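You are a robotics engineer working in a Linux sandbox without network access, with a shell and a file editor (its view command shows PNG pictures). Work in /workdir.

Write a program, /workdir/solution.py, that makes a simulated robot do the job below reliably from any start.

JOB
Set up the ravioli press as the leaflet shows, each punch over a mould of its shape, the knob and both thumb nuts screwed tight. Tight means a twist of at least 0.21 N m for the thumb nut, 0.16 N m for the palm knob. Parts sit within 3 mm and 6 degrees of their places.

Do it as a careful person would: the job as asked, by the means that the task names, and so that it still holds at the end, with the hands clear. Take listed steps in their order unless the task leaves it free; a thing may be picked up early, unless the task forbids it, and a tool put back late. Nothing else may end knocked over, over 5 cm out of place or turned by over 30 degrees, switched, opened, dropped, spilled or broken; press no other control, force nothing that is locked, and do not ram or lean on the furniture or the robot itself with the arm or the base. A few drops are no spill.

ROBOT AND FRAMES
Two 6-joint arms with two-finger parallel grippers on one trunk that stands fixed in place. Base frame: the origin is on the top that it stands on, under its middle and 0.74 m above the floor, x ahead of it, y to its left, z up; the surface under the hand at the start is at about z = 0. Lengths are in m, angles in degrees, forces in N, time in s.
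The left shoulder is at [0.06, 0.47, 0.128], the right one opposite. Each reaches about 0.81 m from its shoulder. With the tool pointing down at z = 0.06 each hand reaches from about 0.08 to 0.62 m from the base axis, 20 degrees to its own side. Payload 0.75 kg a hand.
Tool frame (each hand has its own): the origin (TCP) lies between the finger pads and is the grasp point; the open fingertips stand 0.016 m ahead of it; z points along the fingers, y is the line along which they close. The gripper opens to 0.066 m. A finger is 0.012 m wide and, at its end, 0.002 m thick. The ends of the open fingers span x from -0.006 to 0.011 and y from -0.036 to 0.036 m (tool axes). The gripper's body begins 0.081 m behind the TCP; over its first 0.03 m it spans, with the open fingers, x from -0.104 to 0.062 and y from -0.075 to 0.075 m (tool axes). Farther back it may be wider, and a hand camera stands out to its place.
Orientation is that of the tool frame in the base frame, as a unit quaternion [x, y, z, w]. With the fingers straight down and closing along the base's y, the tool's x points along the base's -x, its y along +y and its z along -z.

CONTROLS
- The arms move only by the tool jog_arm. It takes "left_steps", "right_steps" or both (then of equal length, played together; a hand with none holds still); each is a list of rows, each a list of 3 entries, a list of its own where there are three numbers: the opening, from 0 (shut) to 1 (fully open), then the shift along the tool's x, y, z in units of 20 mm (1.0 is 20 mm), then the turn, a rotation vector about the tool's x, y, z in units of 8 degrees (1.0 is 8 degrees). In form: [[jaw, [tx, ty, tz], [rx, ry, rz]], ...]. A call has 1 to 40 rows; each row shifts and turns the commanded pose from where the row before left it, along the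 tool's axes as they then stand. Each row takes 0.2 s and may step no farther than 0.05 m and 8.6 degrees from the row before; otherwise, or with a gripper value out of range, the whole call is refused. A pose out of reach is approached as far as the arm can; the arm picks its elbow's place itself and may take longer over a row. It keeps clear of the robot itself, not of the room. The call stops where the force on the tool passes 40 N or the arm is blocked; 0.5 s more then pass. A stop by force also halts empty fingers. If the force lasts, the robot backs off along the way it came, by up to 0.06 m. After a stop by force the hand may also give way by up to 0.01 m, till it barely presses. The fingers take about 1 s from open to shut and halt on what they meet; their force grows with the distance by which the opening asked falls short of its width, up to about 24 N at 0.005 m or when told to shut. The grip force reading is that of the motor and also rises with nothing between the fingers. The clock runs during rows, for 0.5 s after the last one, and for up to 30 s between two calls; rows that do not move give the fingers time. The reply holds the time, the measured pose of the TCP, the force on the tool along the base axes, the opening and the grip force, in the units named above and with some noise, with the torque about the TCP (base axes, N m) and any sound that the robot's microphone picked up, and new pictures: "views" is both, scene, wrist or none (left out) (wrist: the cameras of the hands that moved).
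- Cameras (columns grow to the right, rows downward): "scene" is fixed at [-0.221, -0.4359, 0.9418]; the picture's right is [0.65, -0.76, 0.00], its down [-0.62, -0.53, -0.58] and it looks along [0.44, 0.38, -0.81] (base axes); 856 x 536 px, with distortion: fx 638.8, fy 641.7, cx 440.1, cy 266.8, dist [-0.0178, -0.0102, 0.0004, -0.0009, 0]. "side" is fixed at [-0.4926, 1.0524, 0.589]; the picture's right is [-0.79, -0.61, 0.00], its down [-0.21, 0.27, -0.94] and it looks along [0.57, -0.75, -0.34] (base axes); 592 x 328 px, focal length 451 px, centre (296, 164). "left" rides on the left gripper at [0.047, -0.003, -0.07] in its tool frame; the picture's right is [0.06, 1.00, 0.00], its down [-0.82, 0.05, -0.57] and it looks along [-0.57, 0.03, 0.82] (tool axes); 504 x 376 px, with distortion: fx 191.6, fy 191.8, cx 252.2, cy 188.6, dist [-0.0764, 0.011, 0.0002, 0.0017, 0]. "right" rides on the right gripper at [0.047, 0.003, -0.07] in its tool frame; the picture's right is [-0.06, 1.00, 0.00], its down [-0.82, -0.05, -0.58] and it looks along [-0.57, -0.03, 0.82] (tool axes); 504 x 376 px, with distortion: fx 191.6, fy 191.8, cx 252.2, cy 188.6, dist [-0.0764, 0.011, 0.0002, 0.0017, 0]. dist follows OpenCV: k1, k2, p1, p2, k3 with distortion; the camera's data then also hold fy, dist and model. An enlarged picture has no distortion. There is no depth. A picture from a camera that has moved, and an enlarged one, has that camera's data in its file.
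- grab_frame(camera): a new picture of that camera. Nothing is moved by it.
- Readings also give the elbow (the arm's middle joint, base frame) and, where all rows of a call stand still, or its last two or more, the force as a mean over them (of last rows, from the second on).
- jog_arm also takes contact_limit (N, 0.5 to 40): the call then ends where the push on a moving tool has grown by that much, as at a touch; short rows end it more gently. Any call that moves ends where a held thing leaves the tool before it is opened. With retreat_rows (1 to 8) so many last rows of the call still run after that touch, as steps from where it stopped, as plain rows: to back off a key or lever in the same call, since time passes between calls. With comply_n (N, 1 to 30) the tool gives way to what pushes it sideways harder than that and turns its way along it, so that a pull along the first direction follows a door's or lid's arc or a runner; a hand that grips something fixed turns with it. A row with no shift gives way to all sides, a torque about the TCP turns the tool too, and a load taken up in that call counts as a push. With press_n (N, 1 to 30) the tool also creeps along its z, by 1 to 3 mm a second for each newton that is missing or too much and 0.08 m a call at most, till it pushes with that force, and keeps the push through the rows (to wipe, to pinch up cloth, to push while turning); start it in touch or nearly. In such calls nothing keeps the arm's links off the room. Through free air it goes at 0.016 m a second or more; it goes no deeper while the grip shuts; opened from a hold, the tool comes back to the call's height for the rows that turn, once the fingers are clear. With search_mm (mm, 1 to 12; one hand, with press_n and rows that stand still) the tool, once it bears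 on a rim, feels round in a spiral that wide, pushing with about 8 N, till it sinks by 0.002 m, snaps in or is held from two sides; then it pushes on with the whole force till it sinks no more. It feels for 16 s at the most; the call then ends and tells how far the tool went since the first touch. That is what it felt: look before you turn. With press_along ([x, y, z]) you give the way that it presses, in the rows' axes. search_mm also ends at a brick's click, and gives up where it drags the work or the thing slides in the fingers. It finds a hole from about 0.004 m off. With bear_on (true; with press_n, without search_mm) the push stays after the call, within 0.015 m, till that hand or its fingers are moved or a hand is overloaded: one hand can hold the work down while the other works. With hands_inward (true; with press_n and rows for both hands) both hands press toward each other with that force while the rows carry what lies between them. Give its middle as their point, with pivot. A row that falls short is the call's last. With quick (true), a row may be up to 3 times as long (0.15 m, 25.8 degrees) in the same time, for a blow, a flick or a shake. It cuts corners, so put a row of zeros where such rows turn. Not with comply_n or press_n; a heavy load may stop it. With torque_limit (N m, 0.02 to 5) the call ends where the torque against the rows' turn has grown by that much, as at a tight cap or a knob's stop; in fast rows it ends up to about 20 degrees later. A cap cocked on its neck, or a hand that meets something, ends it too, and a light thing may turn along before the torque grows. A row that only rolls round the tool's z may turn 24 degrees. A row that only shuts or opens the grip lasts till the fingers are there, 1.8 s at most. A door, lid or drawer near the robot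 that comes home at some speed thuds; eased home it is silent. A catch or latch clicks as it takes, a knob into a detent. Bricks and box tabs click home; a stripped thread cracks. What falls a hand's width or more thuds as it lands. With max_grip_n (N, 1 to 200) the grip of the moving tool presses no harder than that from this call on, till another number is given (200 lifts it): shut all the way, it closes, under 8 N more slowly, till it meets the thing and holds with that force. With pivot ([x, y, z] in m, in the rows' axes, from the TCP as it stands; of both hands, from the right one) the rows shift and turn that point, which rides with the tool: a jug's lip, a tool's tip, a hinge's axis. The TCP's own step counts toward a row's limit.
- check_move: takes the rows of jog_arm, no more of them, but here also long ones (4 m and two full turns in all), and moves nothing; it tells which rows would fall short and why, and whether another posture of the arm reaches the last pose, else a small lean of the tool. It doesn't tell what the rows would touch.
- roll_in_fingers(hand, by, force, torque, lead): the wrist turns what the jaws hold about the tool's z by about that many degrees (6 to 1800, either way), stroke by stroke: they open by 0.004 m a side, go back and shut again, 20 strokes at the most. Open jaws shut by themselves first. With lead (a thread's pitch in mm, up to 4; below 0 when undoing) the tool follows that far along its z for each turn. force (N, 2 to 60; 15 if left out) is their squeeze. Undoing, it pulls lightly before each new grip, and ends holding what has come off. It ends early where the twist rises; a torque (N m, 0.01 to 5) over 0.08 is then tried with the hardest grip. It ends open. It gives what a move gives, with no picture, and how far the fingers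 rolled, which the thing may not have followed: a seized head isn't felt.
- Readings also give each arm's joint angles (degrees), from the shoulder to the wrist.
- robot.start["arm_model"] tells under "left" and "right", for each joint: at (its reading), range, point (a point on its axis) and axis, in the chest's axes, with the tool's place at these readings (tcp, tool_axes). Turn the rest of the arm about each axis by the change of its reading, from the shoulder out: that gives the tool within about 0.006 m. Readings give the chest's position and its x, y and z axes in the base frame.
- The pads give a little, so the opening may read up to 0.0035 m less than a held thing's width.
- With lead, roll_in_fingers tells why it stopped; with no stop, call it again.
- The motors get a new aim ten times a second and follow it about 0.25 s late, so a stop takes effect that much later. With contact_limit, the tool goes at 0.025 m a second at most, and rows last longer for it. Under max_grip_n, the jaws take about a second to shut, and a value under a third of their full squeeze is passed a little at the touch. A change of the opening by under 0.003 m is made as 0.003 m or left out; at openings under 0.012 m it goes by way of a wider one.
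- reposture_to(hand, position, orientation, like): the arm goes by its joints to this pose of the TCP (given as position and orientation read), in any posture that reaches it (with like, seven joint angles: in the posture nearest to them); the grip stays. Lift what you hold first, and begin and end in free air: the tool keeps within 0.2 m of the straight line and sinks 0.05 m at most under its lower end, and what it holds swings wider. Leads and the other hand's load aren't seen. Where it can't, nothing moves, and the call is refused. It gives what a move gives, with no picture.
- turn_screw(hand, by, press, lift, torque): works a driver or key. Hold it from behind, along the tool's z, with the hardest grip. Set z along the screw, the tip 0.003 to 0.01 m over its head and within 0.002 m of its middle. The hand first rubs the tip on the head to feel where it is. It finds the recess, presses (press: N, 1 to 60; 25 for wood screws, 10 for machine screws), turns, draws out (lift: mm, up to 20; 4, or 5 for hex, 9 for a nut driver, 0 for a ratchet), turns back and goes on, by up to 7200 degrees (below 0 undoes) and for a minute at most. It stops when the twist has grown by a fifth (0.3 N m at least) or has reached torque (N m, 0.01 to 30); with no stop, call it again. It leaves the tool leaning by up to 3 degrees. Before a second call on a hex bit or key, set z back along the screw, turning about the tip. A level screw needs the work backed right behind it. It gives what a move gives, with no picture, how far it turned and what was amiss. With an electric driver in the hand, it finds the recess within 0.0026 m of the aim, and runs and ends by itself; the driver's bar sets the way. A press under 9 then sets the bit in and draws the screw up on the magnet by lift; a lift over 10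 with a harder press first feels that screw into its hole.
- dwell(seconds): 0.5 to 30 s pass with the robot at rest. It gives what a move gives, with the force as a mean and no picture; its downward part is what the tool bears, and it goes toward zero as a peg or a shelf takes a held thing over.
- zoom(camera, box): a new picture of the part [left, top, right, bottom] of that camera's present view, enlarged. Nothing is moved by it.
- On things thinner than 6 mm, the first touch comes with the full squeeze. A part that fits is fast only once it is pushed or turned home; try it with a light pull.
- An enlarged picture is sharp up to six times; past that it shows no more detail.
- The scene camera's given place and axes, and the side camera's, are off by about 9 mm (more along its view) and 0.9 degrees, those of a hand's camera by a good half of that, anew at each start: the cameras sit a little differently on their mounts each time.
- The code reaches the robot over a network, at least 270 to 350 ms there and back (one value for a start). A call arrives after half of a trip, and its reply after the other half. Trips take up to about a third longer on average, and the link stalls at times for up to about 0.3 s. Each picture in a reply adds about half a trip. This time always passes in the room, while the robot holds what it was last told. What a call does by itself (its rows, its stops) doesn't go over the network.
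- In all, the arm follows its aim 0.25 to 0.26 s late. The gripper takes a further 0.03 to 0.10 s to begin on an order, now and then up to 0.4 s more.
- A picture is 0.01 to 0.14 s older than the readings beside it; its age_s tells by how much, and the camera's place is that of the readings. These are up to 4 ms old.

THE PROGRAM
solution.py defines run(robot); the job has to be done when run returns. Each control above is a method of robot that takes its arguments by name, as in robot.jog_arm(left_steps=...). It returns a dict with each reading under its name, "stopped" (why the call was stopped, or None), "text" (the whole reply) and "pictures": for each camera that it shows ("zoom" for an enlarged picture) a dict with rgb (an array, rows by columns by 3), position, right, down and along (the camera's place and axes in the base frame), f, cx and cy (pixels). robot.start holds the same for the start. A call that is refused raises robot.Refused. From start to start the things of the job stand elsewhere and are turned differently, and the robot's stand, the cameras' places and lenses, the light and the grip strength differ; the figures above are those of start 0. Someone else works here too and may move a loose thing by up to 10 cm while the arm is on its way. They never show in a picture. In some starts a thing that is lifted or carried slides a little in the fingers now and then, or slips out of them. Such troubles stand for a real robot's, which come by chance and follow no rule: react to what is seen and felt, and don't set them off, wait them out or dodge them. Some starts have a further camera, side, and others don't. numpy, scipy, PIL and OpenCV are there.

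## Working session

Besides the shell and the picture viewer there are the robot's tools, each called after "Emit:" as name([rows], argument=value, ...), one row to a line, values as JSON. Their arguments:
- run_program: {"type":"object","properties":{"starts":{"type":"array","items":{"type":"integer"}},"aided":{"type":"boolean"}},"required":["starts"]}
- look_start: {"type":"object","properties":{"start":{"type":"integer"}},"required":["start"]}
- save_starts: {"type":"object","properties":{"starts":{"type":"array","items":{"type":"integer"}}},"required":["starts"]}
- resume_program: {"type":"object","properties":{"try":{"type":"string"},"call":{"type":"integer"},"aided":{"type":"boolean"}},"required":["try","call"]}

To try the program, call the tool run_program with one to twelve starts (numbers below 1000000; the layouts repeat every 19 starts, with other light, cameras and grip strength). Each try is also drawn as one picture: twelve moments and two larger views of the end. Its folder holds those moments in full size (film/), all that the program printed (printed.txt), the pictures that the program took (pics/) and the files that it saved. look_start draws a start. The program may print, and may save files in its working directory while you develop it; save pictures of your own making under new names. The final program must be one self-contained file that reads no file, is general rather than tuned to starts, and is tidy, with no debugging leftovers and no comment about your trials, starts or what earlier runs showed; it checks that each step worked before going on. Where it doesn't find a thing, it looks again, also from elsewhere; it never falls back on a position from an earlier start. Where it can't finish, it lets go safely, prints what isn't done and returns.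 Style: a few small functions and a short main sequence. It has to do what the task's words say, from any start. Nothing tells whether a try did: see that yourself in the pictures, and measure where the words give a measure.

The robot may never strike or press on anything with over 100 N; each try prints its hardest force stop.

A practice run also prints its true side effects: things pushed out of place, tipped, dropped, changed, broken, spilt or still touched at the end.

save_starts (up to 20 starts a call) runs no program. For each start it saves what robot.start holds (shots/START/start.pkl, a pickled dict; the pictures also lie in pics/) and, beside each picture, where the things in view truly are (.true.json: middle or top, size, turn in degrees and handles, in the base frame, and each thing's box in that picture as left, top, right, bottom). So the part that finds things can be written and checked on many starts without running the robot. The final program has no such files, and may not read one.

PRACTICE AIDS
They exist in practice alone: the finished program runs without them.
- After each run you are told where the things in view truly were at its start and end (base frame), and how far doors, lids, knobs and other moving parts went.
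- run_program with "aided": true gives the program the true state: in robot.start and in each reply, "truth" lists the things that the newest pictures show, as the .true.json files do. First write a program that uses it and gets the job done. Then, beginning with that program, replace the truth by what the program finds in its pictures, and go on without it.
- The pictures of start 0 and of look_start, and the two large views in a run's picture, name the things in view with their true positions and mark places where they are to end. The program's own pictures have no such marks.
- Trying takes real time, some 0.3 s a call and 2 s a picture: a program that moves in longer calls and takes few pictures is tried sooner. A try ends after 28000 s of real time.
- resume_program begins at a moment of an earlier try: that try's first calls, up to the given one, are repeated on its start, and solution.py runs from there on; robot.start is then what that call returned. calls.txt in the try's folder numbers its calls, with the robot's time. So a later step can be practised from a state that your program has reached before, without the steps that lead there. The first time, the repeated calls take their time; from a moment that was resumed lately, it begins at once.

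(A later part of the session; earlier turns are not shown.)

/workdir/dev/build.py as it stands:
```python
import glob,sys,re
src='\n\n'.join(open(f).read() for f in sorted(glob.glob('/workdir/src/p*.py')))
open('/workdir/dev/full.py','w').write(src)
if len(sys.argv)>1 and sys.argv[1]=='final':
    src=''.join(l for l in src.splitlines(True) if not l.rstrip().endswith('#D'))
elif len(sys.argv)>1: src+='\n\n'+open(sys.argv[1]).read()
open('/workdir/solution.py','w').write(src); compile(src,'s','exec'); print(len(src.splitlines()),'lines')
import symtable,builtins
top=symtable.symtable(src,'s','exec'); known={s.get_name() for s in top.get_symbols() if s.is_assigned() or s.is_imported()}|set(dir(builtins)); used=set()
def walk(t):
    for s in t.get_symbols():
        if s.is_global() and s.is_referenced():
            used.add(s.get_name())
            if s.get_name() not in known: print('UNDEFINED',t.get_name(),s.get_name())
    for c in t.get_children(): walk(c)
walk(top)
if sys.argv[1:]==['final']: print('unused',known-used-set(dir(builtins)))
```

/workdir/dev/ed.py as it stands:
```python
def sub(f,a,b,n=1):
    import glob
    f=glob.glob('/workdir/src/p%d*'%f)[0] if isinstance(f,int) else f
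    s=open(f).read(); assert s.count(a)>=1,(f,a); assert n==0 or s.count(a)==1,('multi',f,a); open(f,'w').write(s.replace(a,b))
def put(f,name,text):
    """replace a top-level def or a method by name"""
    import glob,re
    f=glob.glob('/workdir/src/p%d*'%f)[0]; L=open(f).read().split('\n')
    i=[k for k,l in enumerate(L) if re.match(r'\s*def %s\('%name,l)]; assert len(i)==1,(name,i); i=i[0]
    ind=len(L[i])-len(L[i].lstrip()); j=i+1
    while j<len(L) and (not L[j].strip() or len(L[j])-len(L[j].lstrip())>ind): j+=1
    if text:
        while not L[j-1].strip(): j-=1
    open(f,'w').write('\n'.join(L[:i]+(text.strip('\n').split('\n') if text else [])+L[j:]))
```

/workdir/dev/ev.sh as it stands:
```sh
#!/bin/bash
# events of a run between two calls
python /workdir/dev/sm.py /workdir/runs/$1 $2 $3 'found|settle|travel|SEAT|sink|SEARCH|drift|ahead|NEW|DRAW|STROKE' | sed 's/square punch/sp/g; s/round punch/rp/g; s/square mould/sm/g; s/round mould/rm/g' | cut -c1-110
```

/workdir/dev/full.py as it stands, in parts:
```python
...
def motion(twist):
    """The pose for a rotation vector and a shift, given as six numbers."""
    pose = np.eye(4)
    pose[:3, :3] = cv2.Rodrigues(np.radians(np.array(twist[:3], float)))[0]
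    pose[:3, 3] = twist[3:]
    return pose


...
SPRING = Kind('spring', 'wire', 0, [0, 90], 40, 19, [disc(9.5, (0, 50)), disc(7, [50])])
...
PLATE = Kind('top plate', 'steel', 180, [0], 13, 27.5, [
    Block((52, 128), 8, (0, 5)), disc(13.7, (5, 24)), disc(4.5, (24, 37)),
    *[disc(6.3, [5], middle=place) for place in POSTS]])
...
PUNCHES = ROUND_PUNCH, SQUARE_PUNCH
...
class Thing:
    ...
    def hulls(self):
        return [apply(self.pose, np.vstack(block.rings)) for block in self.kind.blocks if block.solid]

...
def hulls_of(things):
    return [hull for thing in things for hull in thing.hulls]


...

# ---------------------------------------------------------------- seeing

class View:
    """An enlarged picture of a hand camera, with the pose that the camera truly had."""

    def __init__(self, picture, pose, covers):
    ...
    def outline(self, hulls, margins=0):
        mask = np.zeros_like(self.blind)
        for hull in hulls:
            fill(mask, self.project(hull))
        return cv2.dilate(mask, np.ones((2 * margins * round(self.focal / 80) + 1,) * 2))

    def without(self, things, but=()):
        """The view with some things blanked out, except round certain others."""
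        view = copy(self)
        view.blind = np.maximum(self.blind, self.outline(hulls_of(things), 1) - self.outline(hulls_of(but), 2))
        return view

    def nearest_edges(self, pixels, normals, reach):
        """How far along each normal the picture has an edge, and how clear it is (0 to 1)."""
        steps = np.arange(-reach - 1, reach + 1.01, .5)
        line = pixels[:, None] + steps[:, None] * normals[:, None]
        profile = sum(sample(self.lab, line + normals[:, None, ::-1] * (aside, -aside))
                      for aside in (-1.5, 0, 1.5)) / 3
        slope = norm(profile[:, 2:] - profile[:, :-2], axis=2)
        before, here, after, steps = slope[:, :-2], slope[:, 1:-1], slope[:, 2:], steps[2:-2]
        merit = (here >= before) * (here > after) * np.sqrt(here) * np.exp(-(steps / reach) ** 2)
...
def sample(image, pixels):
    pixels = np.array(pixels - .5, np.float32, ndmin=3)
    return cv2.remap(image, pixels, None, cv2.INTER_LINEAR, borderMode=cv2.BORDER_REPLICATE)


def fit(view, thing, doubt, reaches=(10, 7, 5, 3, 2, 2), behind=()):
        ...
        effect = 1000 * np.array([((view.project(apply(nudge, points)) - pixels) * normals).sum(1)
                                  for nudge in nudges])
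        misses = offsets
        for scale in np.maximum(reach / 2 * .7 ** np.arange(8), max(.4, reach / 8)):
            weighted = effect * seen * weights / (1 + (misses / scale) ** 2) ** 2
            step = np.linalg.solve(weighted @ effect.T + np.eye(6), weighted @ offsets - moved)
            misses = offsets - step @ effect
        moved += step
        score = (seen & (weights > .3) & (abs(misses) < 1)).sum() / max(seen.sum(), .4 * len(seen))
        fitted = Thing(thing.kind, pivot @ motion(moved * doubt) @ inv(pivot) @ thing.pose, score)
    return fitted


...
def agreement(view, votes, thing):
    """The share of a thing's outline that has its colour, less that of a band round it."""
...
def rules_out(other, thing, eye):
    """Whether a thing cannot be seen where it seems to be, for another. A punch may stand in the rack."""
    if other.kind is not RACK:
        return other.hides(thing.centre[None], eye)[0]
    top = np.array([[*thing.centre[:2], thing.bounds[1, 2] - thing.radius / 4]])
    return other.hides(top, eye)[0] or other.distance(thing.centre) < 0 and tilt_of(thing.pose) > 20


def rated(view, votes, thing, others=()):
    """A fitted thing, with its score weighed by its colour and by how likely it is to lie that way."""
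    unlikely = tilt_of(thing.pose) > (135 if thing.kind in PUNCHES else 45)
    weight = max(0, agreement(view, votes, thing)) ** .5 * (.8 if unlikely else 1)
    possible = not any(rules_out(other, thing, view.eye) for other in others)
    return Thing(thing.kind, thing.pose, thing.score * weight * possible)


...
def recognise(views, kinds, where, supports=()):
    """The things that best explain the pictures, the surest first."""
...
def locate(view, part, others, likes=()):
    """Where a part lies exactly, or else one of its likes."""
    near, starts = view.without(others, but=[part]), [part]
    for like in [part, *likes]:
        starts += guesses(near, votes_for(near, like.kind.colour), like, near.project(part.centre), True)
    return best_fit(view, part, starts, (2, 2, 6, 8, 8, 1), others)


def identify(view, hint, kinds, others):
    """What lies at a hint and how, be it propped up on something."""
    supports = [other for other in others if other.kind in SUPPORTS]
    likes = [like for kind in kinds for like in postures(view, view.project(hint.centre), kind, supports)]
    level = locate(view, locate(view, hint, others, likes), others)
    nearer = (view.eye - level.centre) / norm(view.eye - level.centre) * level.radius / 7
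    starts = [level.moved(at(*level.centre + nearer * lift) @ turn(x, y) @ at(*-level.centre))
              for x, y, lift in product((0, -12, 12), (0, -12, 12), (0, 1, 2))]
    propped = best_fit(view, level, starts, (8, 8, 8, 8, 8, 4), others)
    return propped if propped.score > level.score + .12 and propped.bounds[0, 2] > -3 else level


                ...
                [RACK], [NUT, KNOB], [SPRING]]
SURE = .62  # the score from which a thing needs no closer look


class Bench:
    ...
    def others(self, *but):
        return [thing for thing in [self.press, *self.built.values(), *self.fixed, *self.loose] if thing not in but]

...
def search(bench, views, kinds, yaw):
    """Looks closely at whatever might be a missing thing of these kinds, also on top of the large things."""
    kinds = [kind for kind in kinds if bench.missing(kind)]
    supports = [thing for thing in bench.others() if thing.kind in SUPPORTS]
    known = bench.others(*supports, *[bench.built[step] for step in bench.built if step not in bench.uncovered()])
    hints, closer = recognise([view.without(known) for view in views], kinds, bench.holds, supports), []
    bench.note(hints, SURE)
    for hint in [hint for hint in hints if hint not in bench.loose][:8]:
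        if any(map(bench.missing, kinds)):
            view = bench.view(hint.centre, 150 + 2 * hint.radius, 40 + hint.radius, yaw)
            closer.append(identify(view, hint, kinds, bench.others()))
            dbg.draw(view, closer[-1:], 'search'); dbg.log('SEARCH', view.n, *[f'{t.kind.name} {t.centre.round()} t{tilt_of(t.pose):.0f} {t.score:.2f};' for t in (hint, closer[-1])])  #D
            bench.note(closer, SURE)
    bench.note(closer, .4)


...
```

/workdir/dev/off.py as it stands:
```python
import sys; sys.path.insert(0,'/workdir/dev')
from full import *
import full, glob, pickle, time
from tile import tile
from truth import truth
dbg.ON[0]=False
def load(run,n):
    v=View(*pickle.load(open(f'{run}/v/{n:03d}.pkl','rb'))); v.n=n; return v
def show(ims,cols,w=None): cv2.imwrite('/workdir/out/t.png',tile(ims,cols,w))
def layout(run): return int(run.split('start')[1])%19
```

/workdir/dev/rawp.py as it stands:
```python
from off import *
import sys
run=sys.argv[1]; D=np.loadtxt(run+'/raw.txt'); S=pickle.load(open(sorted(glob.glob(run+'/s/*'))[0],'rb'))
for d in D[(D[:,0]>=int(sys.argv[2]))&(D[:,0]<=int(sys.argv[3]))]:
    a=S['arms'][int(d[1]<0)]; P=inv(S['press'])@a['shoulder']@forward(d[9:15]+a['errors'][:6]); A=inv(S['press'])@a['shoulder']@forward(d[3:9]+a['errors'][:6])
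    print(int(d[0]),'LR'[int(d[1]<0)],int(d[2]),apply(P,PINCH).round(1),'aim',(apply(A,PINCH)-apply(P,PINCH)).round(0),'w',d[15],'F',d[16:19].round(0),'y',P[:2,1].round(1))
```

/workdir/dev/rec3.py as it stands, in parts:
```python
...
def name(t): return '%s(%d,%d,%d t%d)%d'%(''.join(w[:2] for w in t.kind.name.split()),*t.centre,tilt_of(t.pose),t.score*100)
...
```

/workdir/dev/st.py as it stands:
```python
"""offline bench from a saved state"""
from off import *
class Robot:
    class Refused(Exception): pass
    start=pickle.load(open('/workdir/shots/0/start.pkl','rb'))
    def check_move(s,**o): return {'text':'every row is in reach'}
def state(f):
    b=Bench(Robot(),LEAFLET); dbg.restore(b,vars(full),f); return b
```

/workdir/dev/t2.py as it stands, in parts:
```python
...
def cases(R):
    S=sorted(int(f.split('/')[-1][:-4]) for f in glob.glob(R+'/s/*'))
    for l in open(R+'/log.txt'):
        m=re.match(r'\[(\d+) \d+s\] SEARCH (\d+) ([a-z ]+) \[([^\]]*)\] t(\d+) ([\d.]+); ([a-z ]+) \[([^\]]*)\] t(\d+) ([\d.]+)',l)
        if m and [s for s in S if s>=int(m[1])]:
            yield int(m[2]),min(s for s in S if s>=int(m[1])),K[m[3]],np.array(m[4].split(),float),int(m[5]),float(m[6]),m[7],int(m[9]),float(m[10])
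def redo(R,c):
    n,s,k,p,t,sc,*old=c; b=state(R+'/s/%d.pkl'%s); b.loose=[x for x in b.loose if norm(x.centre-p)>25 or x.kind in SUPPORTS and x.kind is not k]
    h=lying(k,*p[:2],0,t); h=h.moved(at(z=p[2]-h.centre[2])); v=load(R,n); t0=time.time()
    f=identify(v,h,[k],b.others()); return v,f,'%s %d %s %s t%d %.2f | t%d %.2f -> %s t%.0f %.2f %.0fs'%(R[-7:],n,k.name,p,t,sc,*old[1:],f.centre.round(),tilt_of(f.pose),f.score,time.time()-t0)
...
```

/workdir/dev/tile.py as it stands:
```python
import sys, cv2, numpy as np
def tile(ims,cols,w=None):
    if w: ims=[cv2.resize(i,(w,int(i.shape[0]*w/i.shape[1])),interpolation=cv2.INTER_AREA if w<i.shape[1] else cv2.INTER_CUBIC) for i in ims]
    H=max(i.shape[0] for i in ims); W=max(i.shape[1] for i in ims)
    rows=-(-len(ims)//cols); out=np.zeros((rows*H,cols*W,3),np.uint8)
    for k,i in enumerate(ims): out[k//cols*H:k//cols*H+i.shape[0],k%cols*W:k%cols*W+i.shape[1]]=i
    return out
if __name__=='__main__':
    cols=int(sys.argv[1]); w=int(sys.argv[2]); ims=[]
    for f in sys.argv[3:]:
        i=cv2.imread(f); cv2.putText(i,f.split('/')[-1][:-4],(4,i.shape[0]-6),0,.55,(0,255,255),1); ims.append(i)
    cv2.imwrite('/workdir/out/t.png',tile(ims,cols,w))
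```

```bash
cd /workdir && python dev/tile.py 4 380 runs/032_start193/d/{231,264,289,354,420,421,329,387}_*.jpg; dev/ev.sh 032_start193 880 1106 | head -30; dev/ev.sh 032_start190 1770 3000 | grep -v SAVED | head -70
```

```text
880 grip 35.00 [0.5 -0.9 -0.0 -0.3 0.3 -0.1]
884 !!DROP sp [269.2 -110.5 169.2 ]
885 SETBACK sp dropped for practice
1030 SAVED 1030 1734.20 10
1030 relay [190.0 0.0 19.0] 0.00 4.61 left 20.00 rp [363.7 67.8 95.3] 40.97
1036 measure 0.99 191 [0.8 0.7 -0.6 ] 41.21
1044 grip 36.50 [-0.2 0.3 -0.2 0.2 0.3 0.2]
1054 load 192 1.00 [0.1 -0.5 -0.0 -0.3 -0.5 -2.2] 36.50
1074 down 193 0.83 [0.1 1.9 -0.6] 0.56
1074 relay [150.0 -70.0 19.0] 0.00 7.84 right 30.00 rp [377.7 -4.1 95.5] 43.03
1079 measure 0.68 194 [0.2 0.2 -0.6] 43.53
1087 grip 36.50 [0.3 0.2 0.0 -0.1 0.3 0.2]
1096 load 195 0.67 [0.1 0.1 0.1 -0.1 -0.2 -0.3] 36.50
1106 down 196 0.93 [0.8 -1.3 -0.1] 0.63
1106 plan rp [151.3 -71.1 19.2] 0.63 ((0.93), 'left', 8)
1772 !!DROP sp [433.3 -76.3 147.3]
1773 SETBACK sp dropped for practice
1866 relay [170.0 -70.0 19.0] 0.00 5.47 right 20.00 rp [400.0 -62.3 96.0] 44.54
1872 measure 0.98 355 [0.6 0.5 -0.6] 44.89
1880 grip 36.50 [-0.4 -0.6 -0.3 1.4 -0.1 0.7]
1890 load 356 0.97 [0.7 0.5 -0.2 -0.9 0.1 -2.2] 36.50
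1900 down 357 0.81 [-0.3 -1.3 0.2] 0.68
1900 plan rp [170.8 -72.0 19.0] 0.68 ((0.24), 'right', 4)
1903 measure 0.78 358 [0.1 0.4 -0.2 ] 0.22
1910 grip 36.50 [0.3 -0.1 0.2 -0.7 -0.5 0.1]
1915 load 359 0.67 [0.3 -0.4 -0.1 0.6 -0.5 -0.1] 36.50
1932 plan sp [351.0 -258.8 19.2] 1.02 ((1.21), 'right', 8)
1939 measure 0.67 362 [0.6 0.5 0.4 ] 1.97
1947 grip 34.90 [0.0 0.3 0.1 0.6 -0.5 0.3]
1952 load 363 0.68 [0.6 3.2 -0.2 -2.5 -0.0 2.2] 34.90
1966 plan sp [503.7 -65.6 19.1] 1.19 ((8.80), 'right', 20)
1973 measure 0.27 366 [0.7 -0.2 -0.1] 1.76
1981 grip 25.00 [0.0 -0.1 -0.2 0.2 0.2 0.5]
1981 SETBACK sp the fingers did not close on it squarely
2080 relay [170.0 -70.0 19.0] 0.00 5.02 right 20.00 rp [399.9 0.4 95.2] 42.21
2086 measure 0.98 393 [1.0 -0.2 -0.8] 42.62
2094 grip 36.50 [-0.1 -0.5 -0.3 1.0 0.3 0.6]
2103 load 394 0.95 [0.6 0.2 0.0 0.5 0.4 -1.3 ] 36.50
2113 down 395 0.91 [-0.5 -0.3 3.1 ] 16.59
2113 plan rp [169.2 -70.1 21.9] 16.59 ((1.50), 'left', 16)
2118 measure 0.38 396 [0.4 -3.5 0.2] 16.00
2126 grip 36.50 [-0.1 -0.9 0.2 -0.3 -0.5 0.1]
2132 load 397 0.81 [-1.6 -15.8 -0.3 8.5 -0.1 0.7] 36.50
2133 SETBACK rp it has swung too far in the fingers
2232 plan rp [171.2 -68.7 18.9] 0.06 ((1.85), 'left', 12)
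2236 measure 0.85 422 [0.2 -2.3 0.2] 0.15
2247 grip 36.50 [0.0 0.3 -0.1 -0.0 0.4 -0.2]
2252 load 423 0.76 [-1.5 -0.1 -0.2 0.4 -0.0 -0.1] 36.50
2265 plan sp [500.5 -65.6 19.2] 2.13 ((10.54), 'right', 20)
2271 measure 0.52 426 [6.2 12.4 -0.1] 1.74
2281 grip 24.80 [-0.8 0.6 -0.1 0.8 -0.3 -1.1]
2281 SETBACK sp the fingers did not close on it squarely
2374 plan sp [502.1 -65.9 19.3] 2.05 ((12.12), 'right', 16)
2379 measure 0.59 451 [10.7 13.7 -0.0] 1.90
2387 grip 24.40 [0.8 0.7 0.2 1.5 -1.6 -1.9]
2387 SETBACK sp the fingers did not close on it squarely
2480 plan sp [501.2 -58.7 19.2] 2.20 ((16.97), 'right', 20)
2480 relay [170.0 -70.0 19.0] 0.00 5.63 right 12.00
2485 measure 0.36 476 [-0.4 -0.6 0.0] 2.02
2494 grip 0.00 [0.1 -0.5 -0.1 0.2 0.8 0.3]
2494 SETBACK sp the fingers did not close on it squarely
2594 plan sp [517.5 -40.8 19.0] 179.63 False
2594 SETBACK sp no hand can get at it
2682 plan sp [518.1 -41.0 19.0] 179.53 False
2682 SETBACK sp no hand can get at it
2802 plan sp [461.2 271.5 29.4] 5.85 ((0.37), 'left', 4)
2805 measure 0.47 557 [-3.4 3.3 -0.0] 5.83
2812 grip 0.00 [0.2 -0.3 -0.1 -0.7 0.3 -0.8]
2812 SETBACK sp the fingers did not close on it squarely
2941 plan sp [510.8 -40.0 19.0] 1.09 ((10.53), 'right', 20)
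2947 measure 0.47 591 [12.6 -7.1 -0.0] 0.84
2947 SETBACK sp it was not where it had been
```

View /workdir/out/t.png

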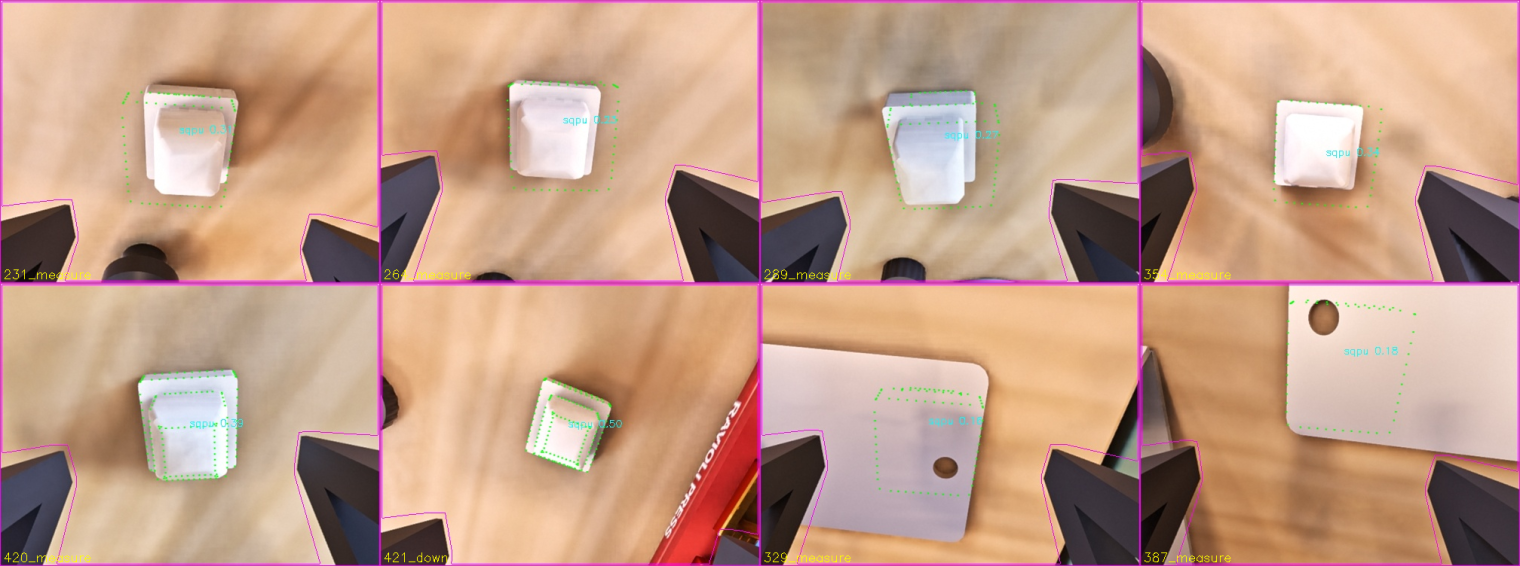

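```bash
cd /workdir && python dev/sm.py runs/032_start190 1952 1967 'found|travel'; (cd dev; python rawp.py ../runs/032_start190 1955 1967); grep -h "SEARCH.*spring" runs/032_start197/log.txt | tr -s ' ' | cut -c1-100 | head -14;  dev/ev.sh 032_start190 420 900 | grep -v SAVED | head; grep -h "SEARCH.*spring" runs/032_start190/log.txt | tr -s ' ' | cut -c1-100 | head -24
```

```text
1952 load 363 0.68 [0.6 3.2 -0.2 -2.5 -0.0 2.2] 34.90
1953 drift 364 0.71 [-0.0 -0.0 -0.1 -0.2 -0.4 0.9]
1953 settle 0 [-0.6 0.0 27.8] [1.3 2.6 -0.4] [-0.0 -0.3 -0.0 -0.2 -0.0 0.2] [-1.0 1.0]
1954 settle 1 [1.2 -0.3 7.7] [-0.5 0.2 -0.5] [0.0 0.7 -0.2 -0.1 0.1 0.1] [-1.0 1.0]
1955 settle 2 [-0.1 -0.6 -0.0] [-0.6 0.3 -0.2] [0.1 0.6 0.0 -0.0 -0.0 -0.1] [-1.0 1.0]
1955 settle 0 [-0.1 -0.6 6.0] [-0.6 0.3 -0.2] [0.1 0.6 0.0 -0.0 -0.0 -0.1] [-1.0 1.0]
1956 settle 1 [-0.7 0.5 1.0] [-0.6 0.3 -0.0 ] [0.1 0.8 -0.2 0.0 0.1 -0.2 ] [-1.0 1.0]
1957 settle 2 [-0.6 -0.2 -0.7] [-0.8 0.3 -0.0] [0.0 0.7 0.1 0.0 -0.1 -0.2] [-1.0 1.0]
1958 settle 3 [0.1 -0.6 -0.8 ] [-0.8 0.4 0.3] [-0.1 0.7 -0.1 0.1 -0.0 -0.3] [-1.0 1.0]
1959 sink 13.20 0 [-0.4 -0.0 12.8] [-0.6 0.3 -0.1] 3.80
1960 sink 2.79 0.73 [0.6 0.2 4.0] [-0.4 0.3 0.2] 3.40
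1961 sink -1 0 [0.3 0.0 -1.3] [-0.4 0.2 -0.3] 3.60
1966 SEAT 365 square punch 0.84 [-0.0 0.0 -0.1 0.5 -0.5 0.5] 0.94
1966 SAVED 1966 3355.20 14
1966 plan square punch [503.7 -65.6 19.1] 1.19 ((8.80), 'right', 20)
1955 R 5 [-31.3  -0.5 122.1] aim [-1.  1.  9.] w 34.9 F [ 6. 10.  4.] y [0. 1.]
1956 R 5 [-31.9   0.6 117.1] aim [-1. -0.  7.] w 34.9 F [ 5. 10.  2.] y [-0.  1.]
1957 R 5 [-31.8  -0.  115.4] aim [-0.  0.  8.] w 34.9 F [4. 8. 2.] y [-0.  1.]
1958 R 5 [-31.   -0.4 115.3] aim [-1.  0.  9.] w 34.9 F [-1. -4. -3.] y [-0.  1.]
1959 R 5 [-31.6   0.1 104.9] aim [-0.  0.  9.] w 34.9 F [ 6. 12.  4.] y [0. 1.]
1960 R 5 [-30.6   0.2  96.1] aim [-1.  0.  7.] w 34.9 F [ 5. 11.  3.] y [-0.  1.]
1961 R 5 [-31.   -0.   90.8] aim [-1.  0.  8.] w 34.9 F [ 6. 12.  4.] y [0. 1.]
1962 R 1 [-31.   -0.   90.8] aim [0. 0. 1.] w 34.9 F [0. 3. 3.] y [0. 1.]
1963 R 2 [-31.    0.1  90.9] aim [0. 0. 0.] w 43.9 F [-5. -9. -0.] y [0. 1.]
1964 R 7 [-30.3   0.2 109.1] aim [0. 1. 4.] w 43.9 F [ -7. -14.  -5.] y [0. 1.]
1965 R 7 [-29.1   1.1 120.4] aim [-0. -0.  2.] w 65.9 F [-2. -4.  1.] y [-0.  1.]
[101 113s] SEARCH 31 spring [192. 62. 25.] t0 0.59; spring [192. 62. 25.] t0 0.48;
[106 120s] SEARCH 32 spring [ 401. -308. 37.] t90 0.33; spring [ 408. -321. 37.] t90 0.24;
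[109 123s] SEARCH 33 spring [ 480. -376. 37.] t90 0.27; spring [ 471. -359. 37.] t90 0.22;
[112 126s] SEARCH 34 spring [ 409. -377. 37.] t90 0.23; spring [ 409. -374. 37.] t90 0.20;
[117 132s] SEARCH 35 spring [507. 382. 35.] t0 0.21; spring [503. 381. 35.] t0 0.18;
[122 138s] SEARCH 36 spring [ 454. -119. 9.] t90 0.21; spring [ 454. -119. 9.] t90 0.03;
[125 142s] SEARCH 37 spring [ 399. -254. 37.] t90 0.20; spring [ 398. -236. 37.] t90 0.14;
[330 356s] SEARCH 73 spring [192. 62. 25.] t0 0.58; spring [192. 62. 25.] t0 0.48;
[335 363s] SEARCH 74 spring [ 457. -359. 40.] t90 0.34; spring [ 481. -380. 40.] t90 0.16;
[340 369s] SEARCH 75 spring [511. 380. 35.] t0 0.29; spring [506. 382. 35.] t0 0.19;
[345 375s] SEARCH 76 spring [ 479. -376. 40.] t90 0.26; spring [ 470. -380. 40.] t90 0.25;
[348 378s] SEARCH 77 spring [ 461. -121. 9.] t90 0.22; spring [ 453. -127. 9.] t90 0.07;
[353 386s] SEARCH 78 spring [368. 206. 38.] t0 0.21; spring [348. 205. 22.] t90 0.07;
[566 635s] SEARCH 117 spring [122. 262. 25.] t0 0.53; spring [107. 250. 25.] t0 0.28;
422 !!DROP spring [469.9 175.8 138.9]
423 !! jog_arm None | left joints allow a turn about the tool's z of: [130.0, -210.0] heard: thud
423 SETBACK spring dropped for practice
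549 plan spring [183.4 -29.6 25.0 ] 0.00 ((0.00), 'right', 0)
556 measure 0.65 110 [-0.0 1.8 -0.0 ] 0.00
562 grip 17.80 [0.2 -0.8 -0.1 -0.3 0.6 -0.1 ]
852 plan spring [474.3 217.8 9.5 ] 90.00 False
852 relay [230.0 0.0 9.5] 90.00 30.78 left 90.00
857 measure 0.40 181 [2.3 -0.6 -0.0 ] 90.00
857 SETBACK spring it did not lie as it had seemed to
[522 594s] SEARCH 102 spring [475. 214. 31.] t0 0.52; spring [480. 221. 25.] t0 0.33;
[525 596s] SEARCH 103 spring [475. 224. 9.] t90 0.45; spring [476. 219. 9.] t90 0.32;
[528 601s] SEARCH 104 spring [493. 383. 31.] t0 0.34; spring [496. 380. 25.] t0 0.23;
[533 608s] SEARCH 105 spring [ 464. -236. 37.] t90 0.34; spring [ 487. -233. 37.] t90 0.30;
[538 615s] SEARCH 106 spring [509. 374. 25.] t0 0.29; spring [486. 377. 16.] t90 0.07;
[543 623s] SEARCH 107 spring [420. -75. 32.] t90 0.23; spring [420. -73. 31.] t90 0.05;
[546 627s] SEARCH 108 spring [ 419. -309. 37.] t90 0.23; spring [ 427. -297. 37.] t90 0.30;
[549 631s] SEARCH 109 spring [ 416. -226. 37.] t90 0.22; spring [ 402. -241. 37.] t90 0.09;
[689 782s] SEARCH 139 spring [463. 211. 25.] t0 0.54; spring [469. 213. 25.] t0 0.30;
[692 785s] SEARCH 140 spring [474. 222. 10.] t90 0.47; spring [477. 220. 9.] t90 0.35;
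[695 789s] SEARCH 141 spring [507. 385. 31.] t0 0.31; spring [508. 378. 25.] t0 0.29;
[698 792s] SEARCH 142 spring [296. 304. 36.] t0 0.31; spring [301. 308. 25.] t0 0.23;
[701 795s] SEARCH 143 spring [491. 245. 9.] t90 0.30; spring [485. 227. 25.] t0 0.38;
[704 798s] SEARCH 144 spring [487. 222. 25.] t0 0.30; spring [487. 223. 25.] t0 0.27;
[709 805s] SEARCH 145 spring [ 305. -106. 9.] t90 0.24; spring [ 308. -103. 9.] t90 0.01;
[714 813s] SEARCH 146 spring [486. 397. 31.] t0 0.24; spring [498. 383. 25.] t0 0.26;
[825 946s] SEARCH 173 spring [479. 216. 25.] t0 0.53; spring [476. 220. 9.] t90 0.39;
[828 949s] SEARCH 174 spring [473. 217. 9.] t90 0.36; spring [476. 220. 9.] t90 0.41;
[831 952s] SEARCH 175 spring [510. 370. 30.] t0 0.32; spring [506. 377. 30.] t0 0.25;
[836 961s] SEARCH 176 spring [ 393. -215. 25.] t0 0.29; spring [ 396. -216. 25.] t0 0.00;
[841 969s] SEARCH 177 spring [294. 311. 36.] t0 0.26; spring [299. 303. 29.] t12 0.27;
[844 972s] SEARCH 178 spring [499. 237. 25.] t0 0.24; spring [474. 218. 10.] t90 0.44;
[849 981s] SEARCH 179 spring [ 395. -242. 38.] t90 0.24; spring [ 421. -247. 38.] t90 0.15;
[852 984s] SEARCH 180 spring [ 470. -297. 53.] t0 0.21; spring [ 466. -302. 38.] t90 0.17;
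```

```bash
cd /workdir && python dev/tile.py 4 380 runs/032_start197/d/{031,117}_*.jpg runs/032_start190/d/{103,140,174,181,182,365}_*.jpg; dev/ev.sh 032_start190 857 1100 | grep -v SAVED | head -20
```

```text
857 measure 0.40 181 [2.3 -0.6 -0.0 ] 90.00
857 SETBACK spring it did not lie as it had seemed to
982 plan spring [476.2 220.4 9.5 ] 86.47 False
982 relay [230.0 0.0 25.0] 0.00 22.01 left 50.00
986 measure 0.45 216 [0.3 -1.6 -0.0 ] 86.47
994 grip 17.80 [-0.0 0.1 0.1 0.5 0.2 1.2]
1016 down 217 0.46 [-0.1 4.4 -1.2 ] 0.00
1016 plan spring [228.6 2.5 25.0 ] 0.00 ((0.00), 'left', 0)
1022 measure 0.51 218 [-0.1 -1.0 -0.0 ] 0.00
1030 grip 18.30 [-0.1 -0.3 -0.1 0.4 -0.3 -0.2]
1051 relay [230.0 0.0 8.0] 0.00 10.55 left 8.00 thumb nut [487.1 59.6 7.9] 0.47
1054 measure 0.79 221 [0.2 -0.0 -0.9] 0.68
1065 grip 28.80 [-0.2 -0.7 -0.1 -0.5 0.0 0.5]
1069 load 222 0.90 [-0.2 -0.3 -0.0 1.0 1.2 0.1] 28.80
1081 down 223 0.77 [0.4 2.6 -0.1] 1.87
```

View /workdir/out/t.png

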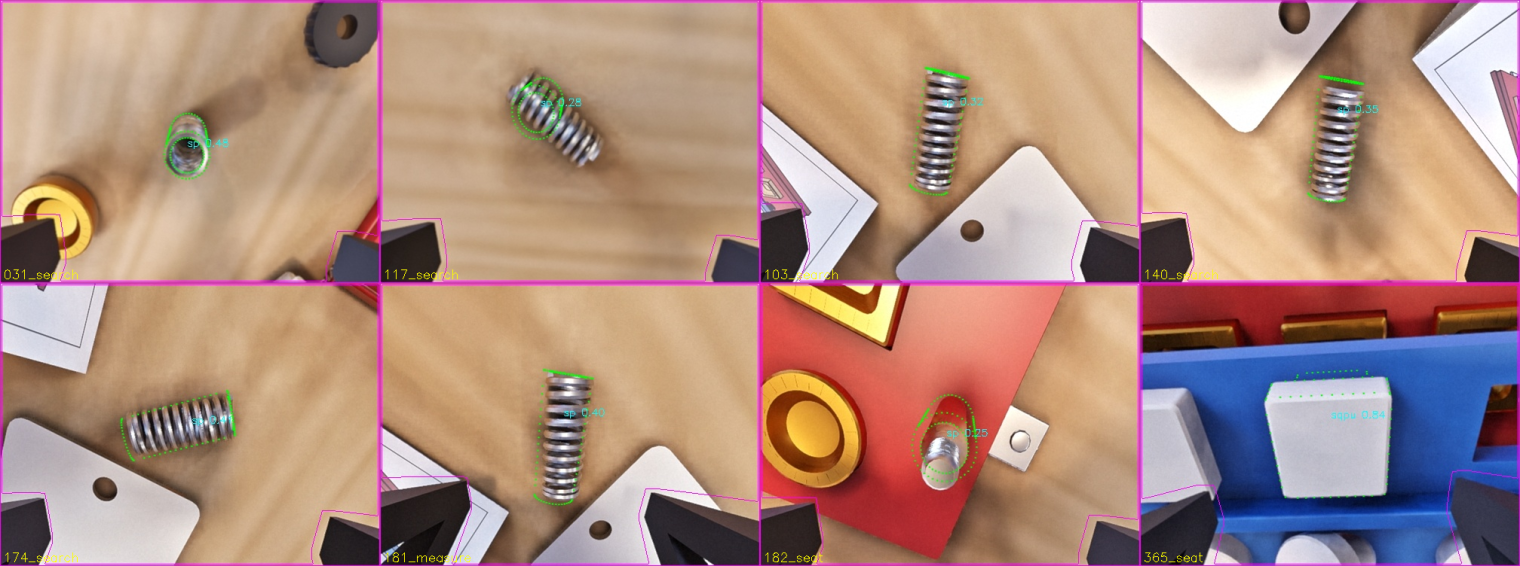

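```bash
cd /workdir && python - <<'EOF'
import sys; sys.path.insert(0,'dev')
from ed import *
sub(3,"""        score = (seen & (weights > .3) & (abs(misses) < 1)).sum() / max(seen.sum(), .4 * len(seen))
        fitted = Thing(thing.kind, pivot @ motion(moved * doubt) @ inv(pivot) @ thing.pose, score)
    return fitted
""","""        fitted = Thing(thing.kind, pivot @ motion(moved * doubt) @ inv(pivot) @ thing.pose)
    found, due = seen & (weights > .3) & (abs(misses) < 1), np.ones(len(seen))
    if thing.kind in PUNCHES:  # white against white, the edges within the outline may not show
        due[~found & (sample(cv2.erode(view.outline(fitted.hulls), np.ones((5, 5))), pixels)[0] > 0)] = .25
    fitted.score = found.sum() / max(due[seen].sum(), .4 * due.sum())
    return fitted
""")
put(3,'without','''
    def without(self, things, but=()):
        """The view with some things blanked out, except round certain others."""
        view = copy(self)
        view.blind = np.maximum(self.blind, self.outline(hulls_of(things), 1) - self.outline(hulls_of(but), 2))
        return view

    def without_rims(self, things):
        """The view with the rim of the top plate, whose corners would pass for punches, blanked out."""
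        view, slabs = copy(self), [thing.hulls[0] for thing in things if thing.kind is PLATE]
        within = cv2.erode(self.outline(slabs), np.ones((round(self.focal / 25) | 1,) * 2))
        view.blind = np.maximum(self.blind, self.outline(slabs, 1) - within)
        return view
''')
sub(3,"""    level = locate(view, locate(view, hint, others, likes), others)
""","""    view = view.without_rims(supports)
    level = locate(view, locate(view, hint, others, likes), others)
    if level.score > SURE or level.kind is SPRING:
        return level
""")
sub(5,"SURE = .62  # the score from which a thing needs no closer look\n","")
sub(3,"# ---------------------------------------------------------------- seeing\n","# ---------------------------------------------------------------- seeing\n\nSURE = .62  # the score from which a thing needs no closer look\n\n")
sub(5,"""    hints, closer = recognise([view.without(known) for view in views], kinds, bench.holds, supports), []
""","""    views = [view.without(known).without_rims(supports) for view in views]
    hints, closer = recognise(views, kinds, bench.holds, supports), []
""")
sub(3,"""    weight = max(0, agreement(view, votes, thing)) ** .5 * (.8 if unlikely else 1)
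    possible = not any(rules_out(other, thing, view.eye) for other in others)
    return Thing(thing.kind, thing.pose, thing.score * weight * possible)
""","""    colour = max(0, agreement(view, votes, thing))
    shape = colour ** 1.5 if unlikely and thing.kind is SPRING else thing.score  # a coil's side is ragged
    possible = not any(rules_out(other, thing, view.eye) for other in others)
    return Thing(thing.kind, thing.pose, shape * colour ** .5 * (.8 if unlikely else 1) * possible)
""")
EOF
python dev/build.py; cd dev; cat > t3.py <<'EOF'
from t2 import *
for r in sys.argv[2:]:
  R='/workdir/runs/'+r; n=0
  for c in [c for c in cases(R) if c[2].name.startswith(sys.argv[1])][:70]:
    v,f,s=redo(R,c); n+=1
    if f.score>.33 or c[-1]>.38: print(s)
  print(n)
EOF
(python t3.py spring 032_start197 032_start190 > ../out/a.txt &  python t3.py 'square p' 032_start193 032_start190 > ../out/b.txt; wait); cat ../out/a.txt ../out/b.txt | sed 's/square punch//; s/spring//; s/tart//; s/\. / /g' | tr -s ' '
```

```text
1356 lines
197 31 [192 62 25.] t0 0.59 | t0 0.48 -> [192 62 25.] t0 0.48 0s
197 73 [192 62 25.] t0 0.58 | t0 0.48 -> [192 62 25.] t0 0.46 0s
197 117 [122 262 25.] t0 0.53 | t0 0.28 -> [114 257 9.] t90 0.59 0s
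197 118 [191 62 25.] t0 0.48 | t0 0.56 -> [192 62 25.] t0 0.56 0s
197 119 [107 244 25.] t0 0.39 | t90 0.30 -> [115 258 9.] t90 0.59 0s
197 154 [113 259 9.] t90 0.44 | t90 0.24 -> [116 256 9.] t90 0.55 1s
197 185 [116 256 9.] t90 0.45 | t90 0.21 -> [116 257 9.] t90 0.44 1s
197 218 [109 253 25.] t0 0.52 | t90 0.33 -> [114 257 9.] t90 0.57 0s
197 219 [114 259 9.] t90 0.38 | t90 0.39 -> [114 257 9.] t90 0.58 1s
197 252 [119 266 25.] t0 0.46 | t12 0.38 -> [113 257 9.] t90 0.53 0s
197 253 [116 258 10.] t90 0.39 | t90 0.26 -> [115 256 9.] t90 0.55 1s
197 282 [115 262 9.] t90 0.43 | t90 0.25 -> [113 256 9.] t90 0.48 1s
197 310 [121 263 25.] t0 0.43 | t0 0.30 -> [115 258 9.] t90 0.47 0s
197 311 [107 245 25.] t0 0.40 | t0 0.30 -> [116 257 9.] t90 0.54 0s
197 343 [112 257 9.] t90 0.44 | t0 0.24 -> [116 256 9.] t90 0.49 1s
60
190 102 [475 214 31.] t0 0.52 | t0 0.33 -> [476 218 10.] t90 0.57 0s
190 103 [475 224 9.] t90 0.45 | t90 0.32 -> [475 220 10.] t90 0.55 1s
190 140 [474 222 10.] t90 0.47 | t90 0.35 -> [475 218 10.] t90 0.60 1s
190 143 [491 245 9.] t90 0.30 | t0 0.38 -> [485 227 25.] t0 0.39 0s
190 144 [487 222 25.] t0 0.30 | t0 0.27 -> [477 220 10.] t90 0.53 0s
190 173 [479 216 25.] t0 0.53 | t90 0.39 -> [476 220 10.] t90 0.62 0s
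190 174 [473 217 9.] t90 0.36 | t90 0.41 -> [476 220 9.] t90 0.63 1s
190 178 [499 237 25.] t0 0.24 | t90 0.44 -> [489 223 25.] t0 0.34 0s
190 208 [476 221 25.] t0 0.48 | t0 0.34 -> [476 221 9.] t90 0.62 0s
190 209 [470 221 10.] t90 0.42 | t86 0.47 -> [477 221 10.] t90 0.67 1s
32
193 176 [ 115 -130 19.] t1 0.56 | t3 0.50 -> [ 117 -122 19.] t3 0.50 1s
193 177 [ 446 -337 19.] t0 0.41 | t75 0.18 -> [ 442 -326 48.] t19 0.44 1s
193 178 [ 446 -379 19.] t0 0.38 | t74 0.31 -> [ 443 -369 44.] t5 0.43 1s
193 180 [416 516 26.] t0 0.29 | t9 0.59 -> [423 513 26.] t74 0.02 1s
193 256 [ 115 -123 19.] t179 0.48 | t3 0.42 -> [ 116 -123 19.] t178 0.53 1s
193 263 [477 293 26.] t0 0.27 | t9 0.41 -> [486 309 26.] t74 0.16 1s
193 314 [ 107 -136 19.] t2 0.60 | t179 0.48 -> [ 111 -127 19.] t173 0.59 1s
193 315 [ 446 -380 19.] t0 0.40 | t75 0.39 -> [ 443 -375 19.] t0 0.13 1s
193 316 [ 399 -380 19.] t0 0.37 | t0 0.23 -> [ 367 -375 46.] t101 0.38 1s
193 318 [420 316 25.] t74 0.31 | t12 0.39 -> [424 314 19.] t74 0.05 1s
193 320 [417 515 19.] t0 0.26 | t4 0.49 -> [435 509 19.] t75 0.13 1s
193 321 [492 314 19.] t74 0.26 | t11 0.45 -> [489 318 25.] t74 0.12 1s
193 381 [420 300 27.] t1 0.38 | t7 0.44 -> [432 303 19.] t74 0.14 1s
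193 382 [477 301 19.] t1 0.38 | t8 0.53 -> [460 320 27.] t74 0.09 1s
193 383 [ 111 -124 19.] t74 0.35 | t180 0.45 -> [ 110 -124 19.] t173 0.51 1s
193 386 [416 519 26.] t0 0.32 | t2 0.42 -> [423 512 19.] t74 0.00 1s
193 412 [ 107 -135 19.] t2 0.57 | t179 0.44 -> [ 110 -124 20.] t179 0.60 1s
193 413 [ 400 -380 19.] t0 0.47 | t75 0.18 -> [ 395 -377 51.] t93 0.42 1s
193 418 [476 292 26.] t1 0.30 | t9 0.42 -> [484 312 19.] t74 0.16 1s
40
190 549 [518 -41 19.] t180 0.58 | t179 0.49 -> [518 -40 19.] t179 0.63 0s
190 551 [517 261 19.] t1 0.38 | t12 0.49 -> [524 272 19.] t74 0.14 1s
190 552 [461 263 19.] t1 0.35 | t6 0.51 -> [466 272 19.] t74 0.12 1s
190 556 [464 477 25.] t0 0.28 | t6 0.50 -> [470 471 19.] t74 0.07 1s
190 582 [511 -48 19.] t1 0.62 | t1 0.52 -> [518 -41 20.] t179 0.66 1s
190 583 [463 486 19.] t0 0.41 | t3 0.48 -> [482 473 25.] t74 0.07 1s
16
```

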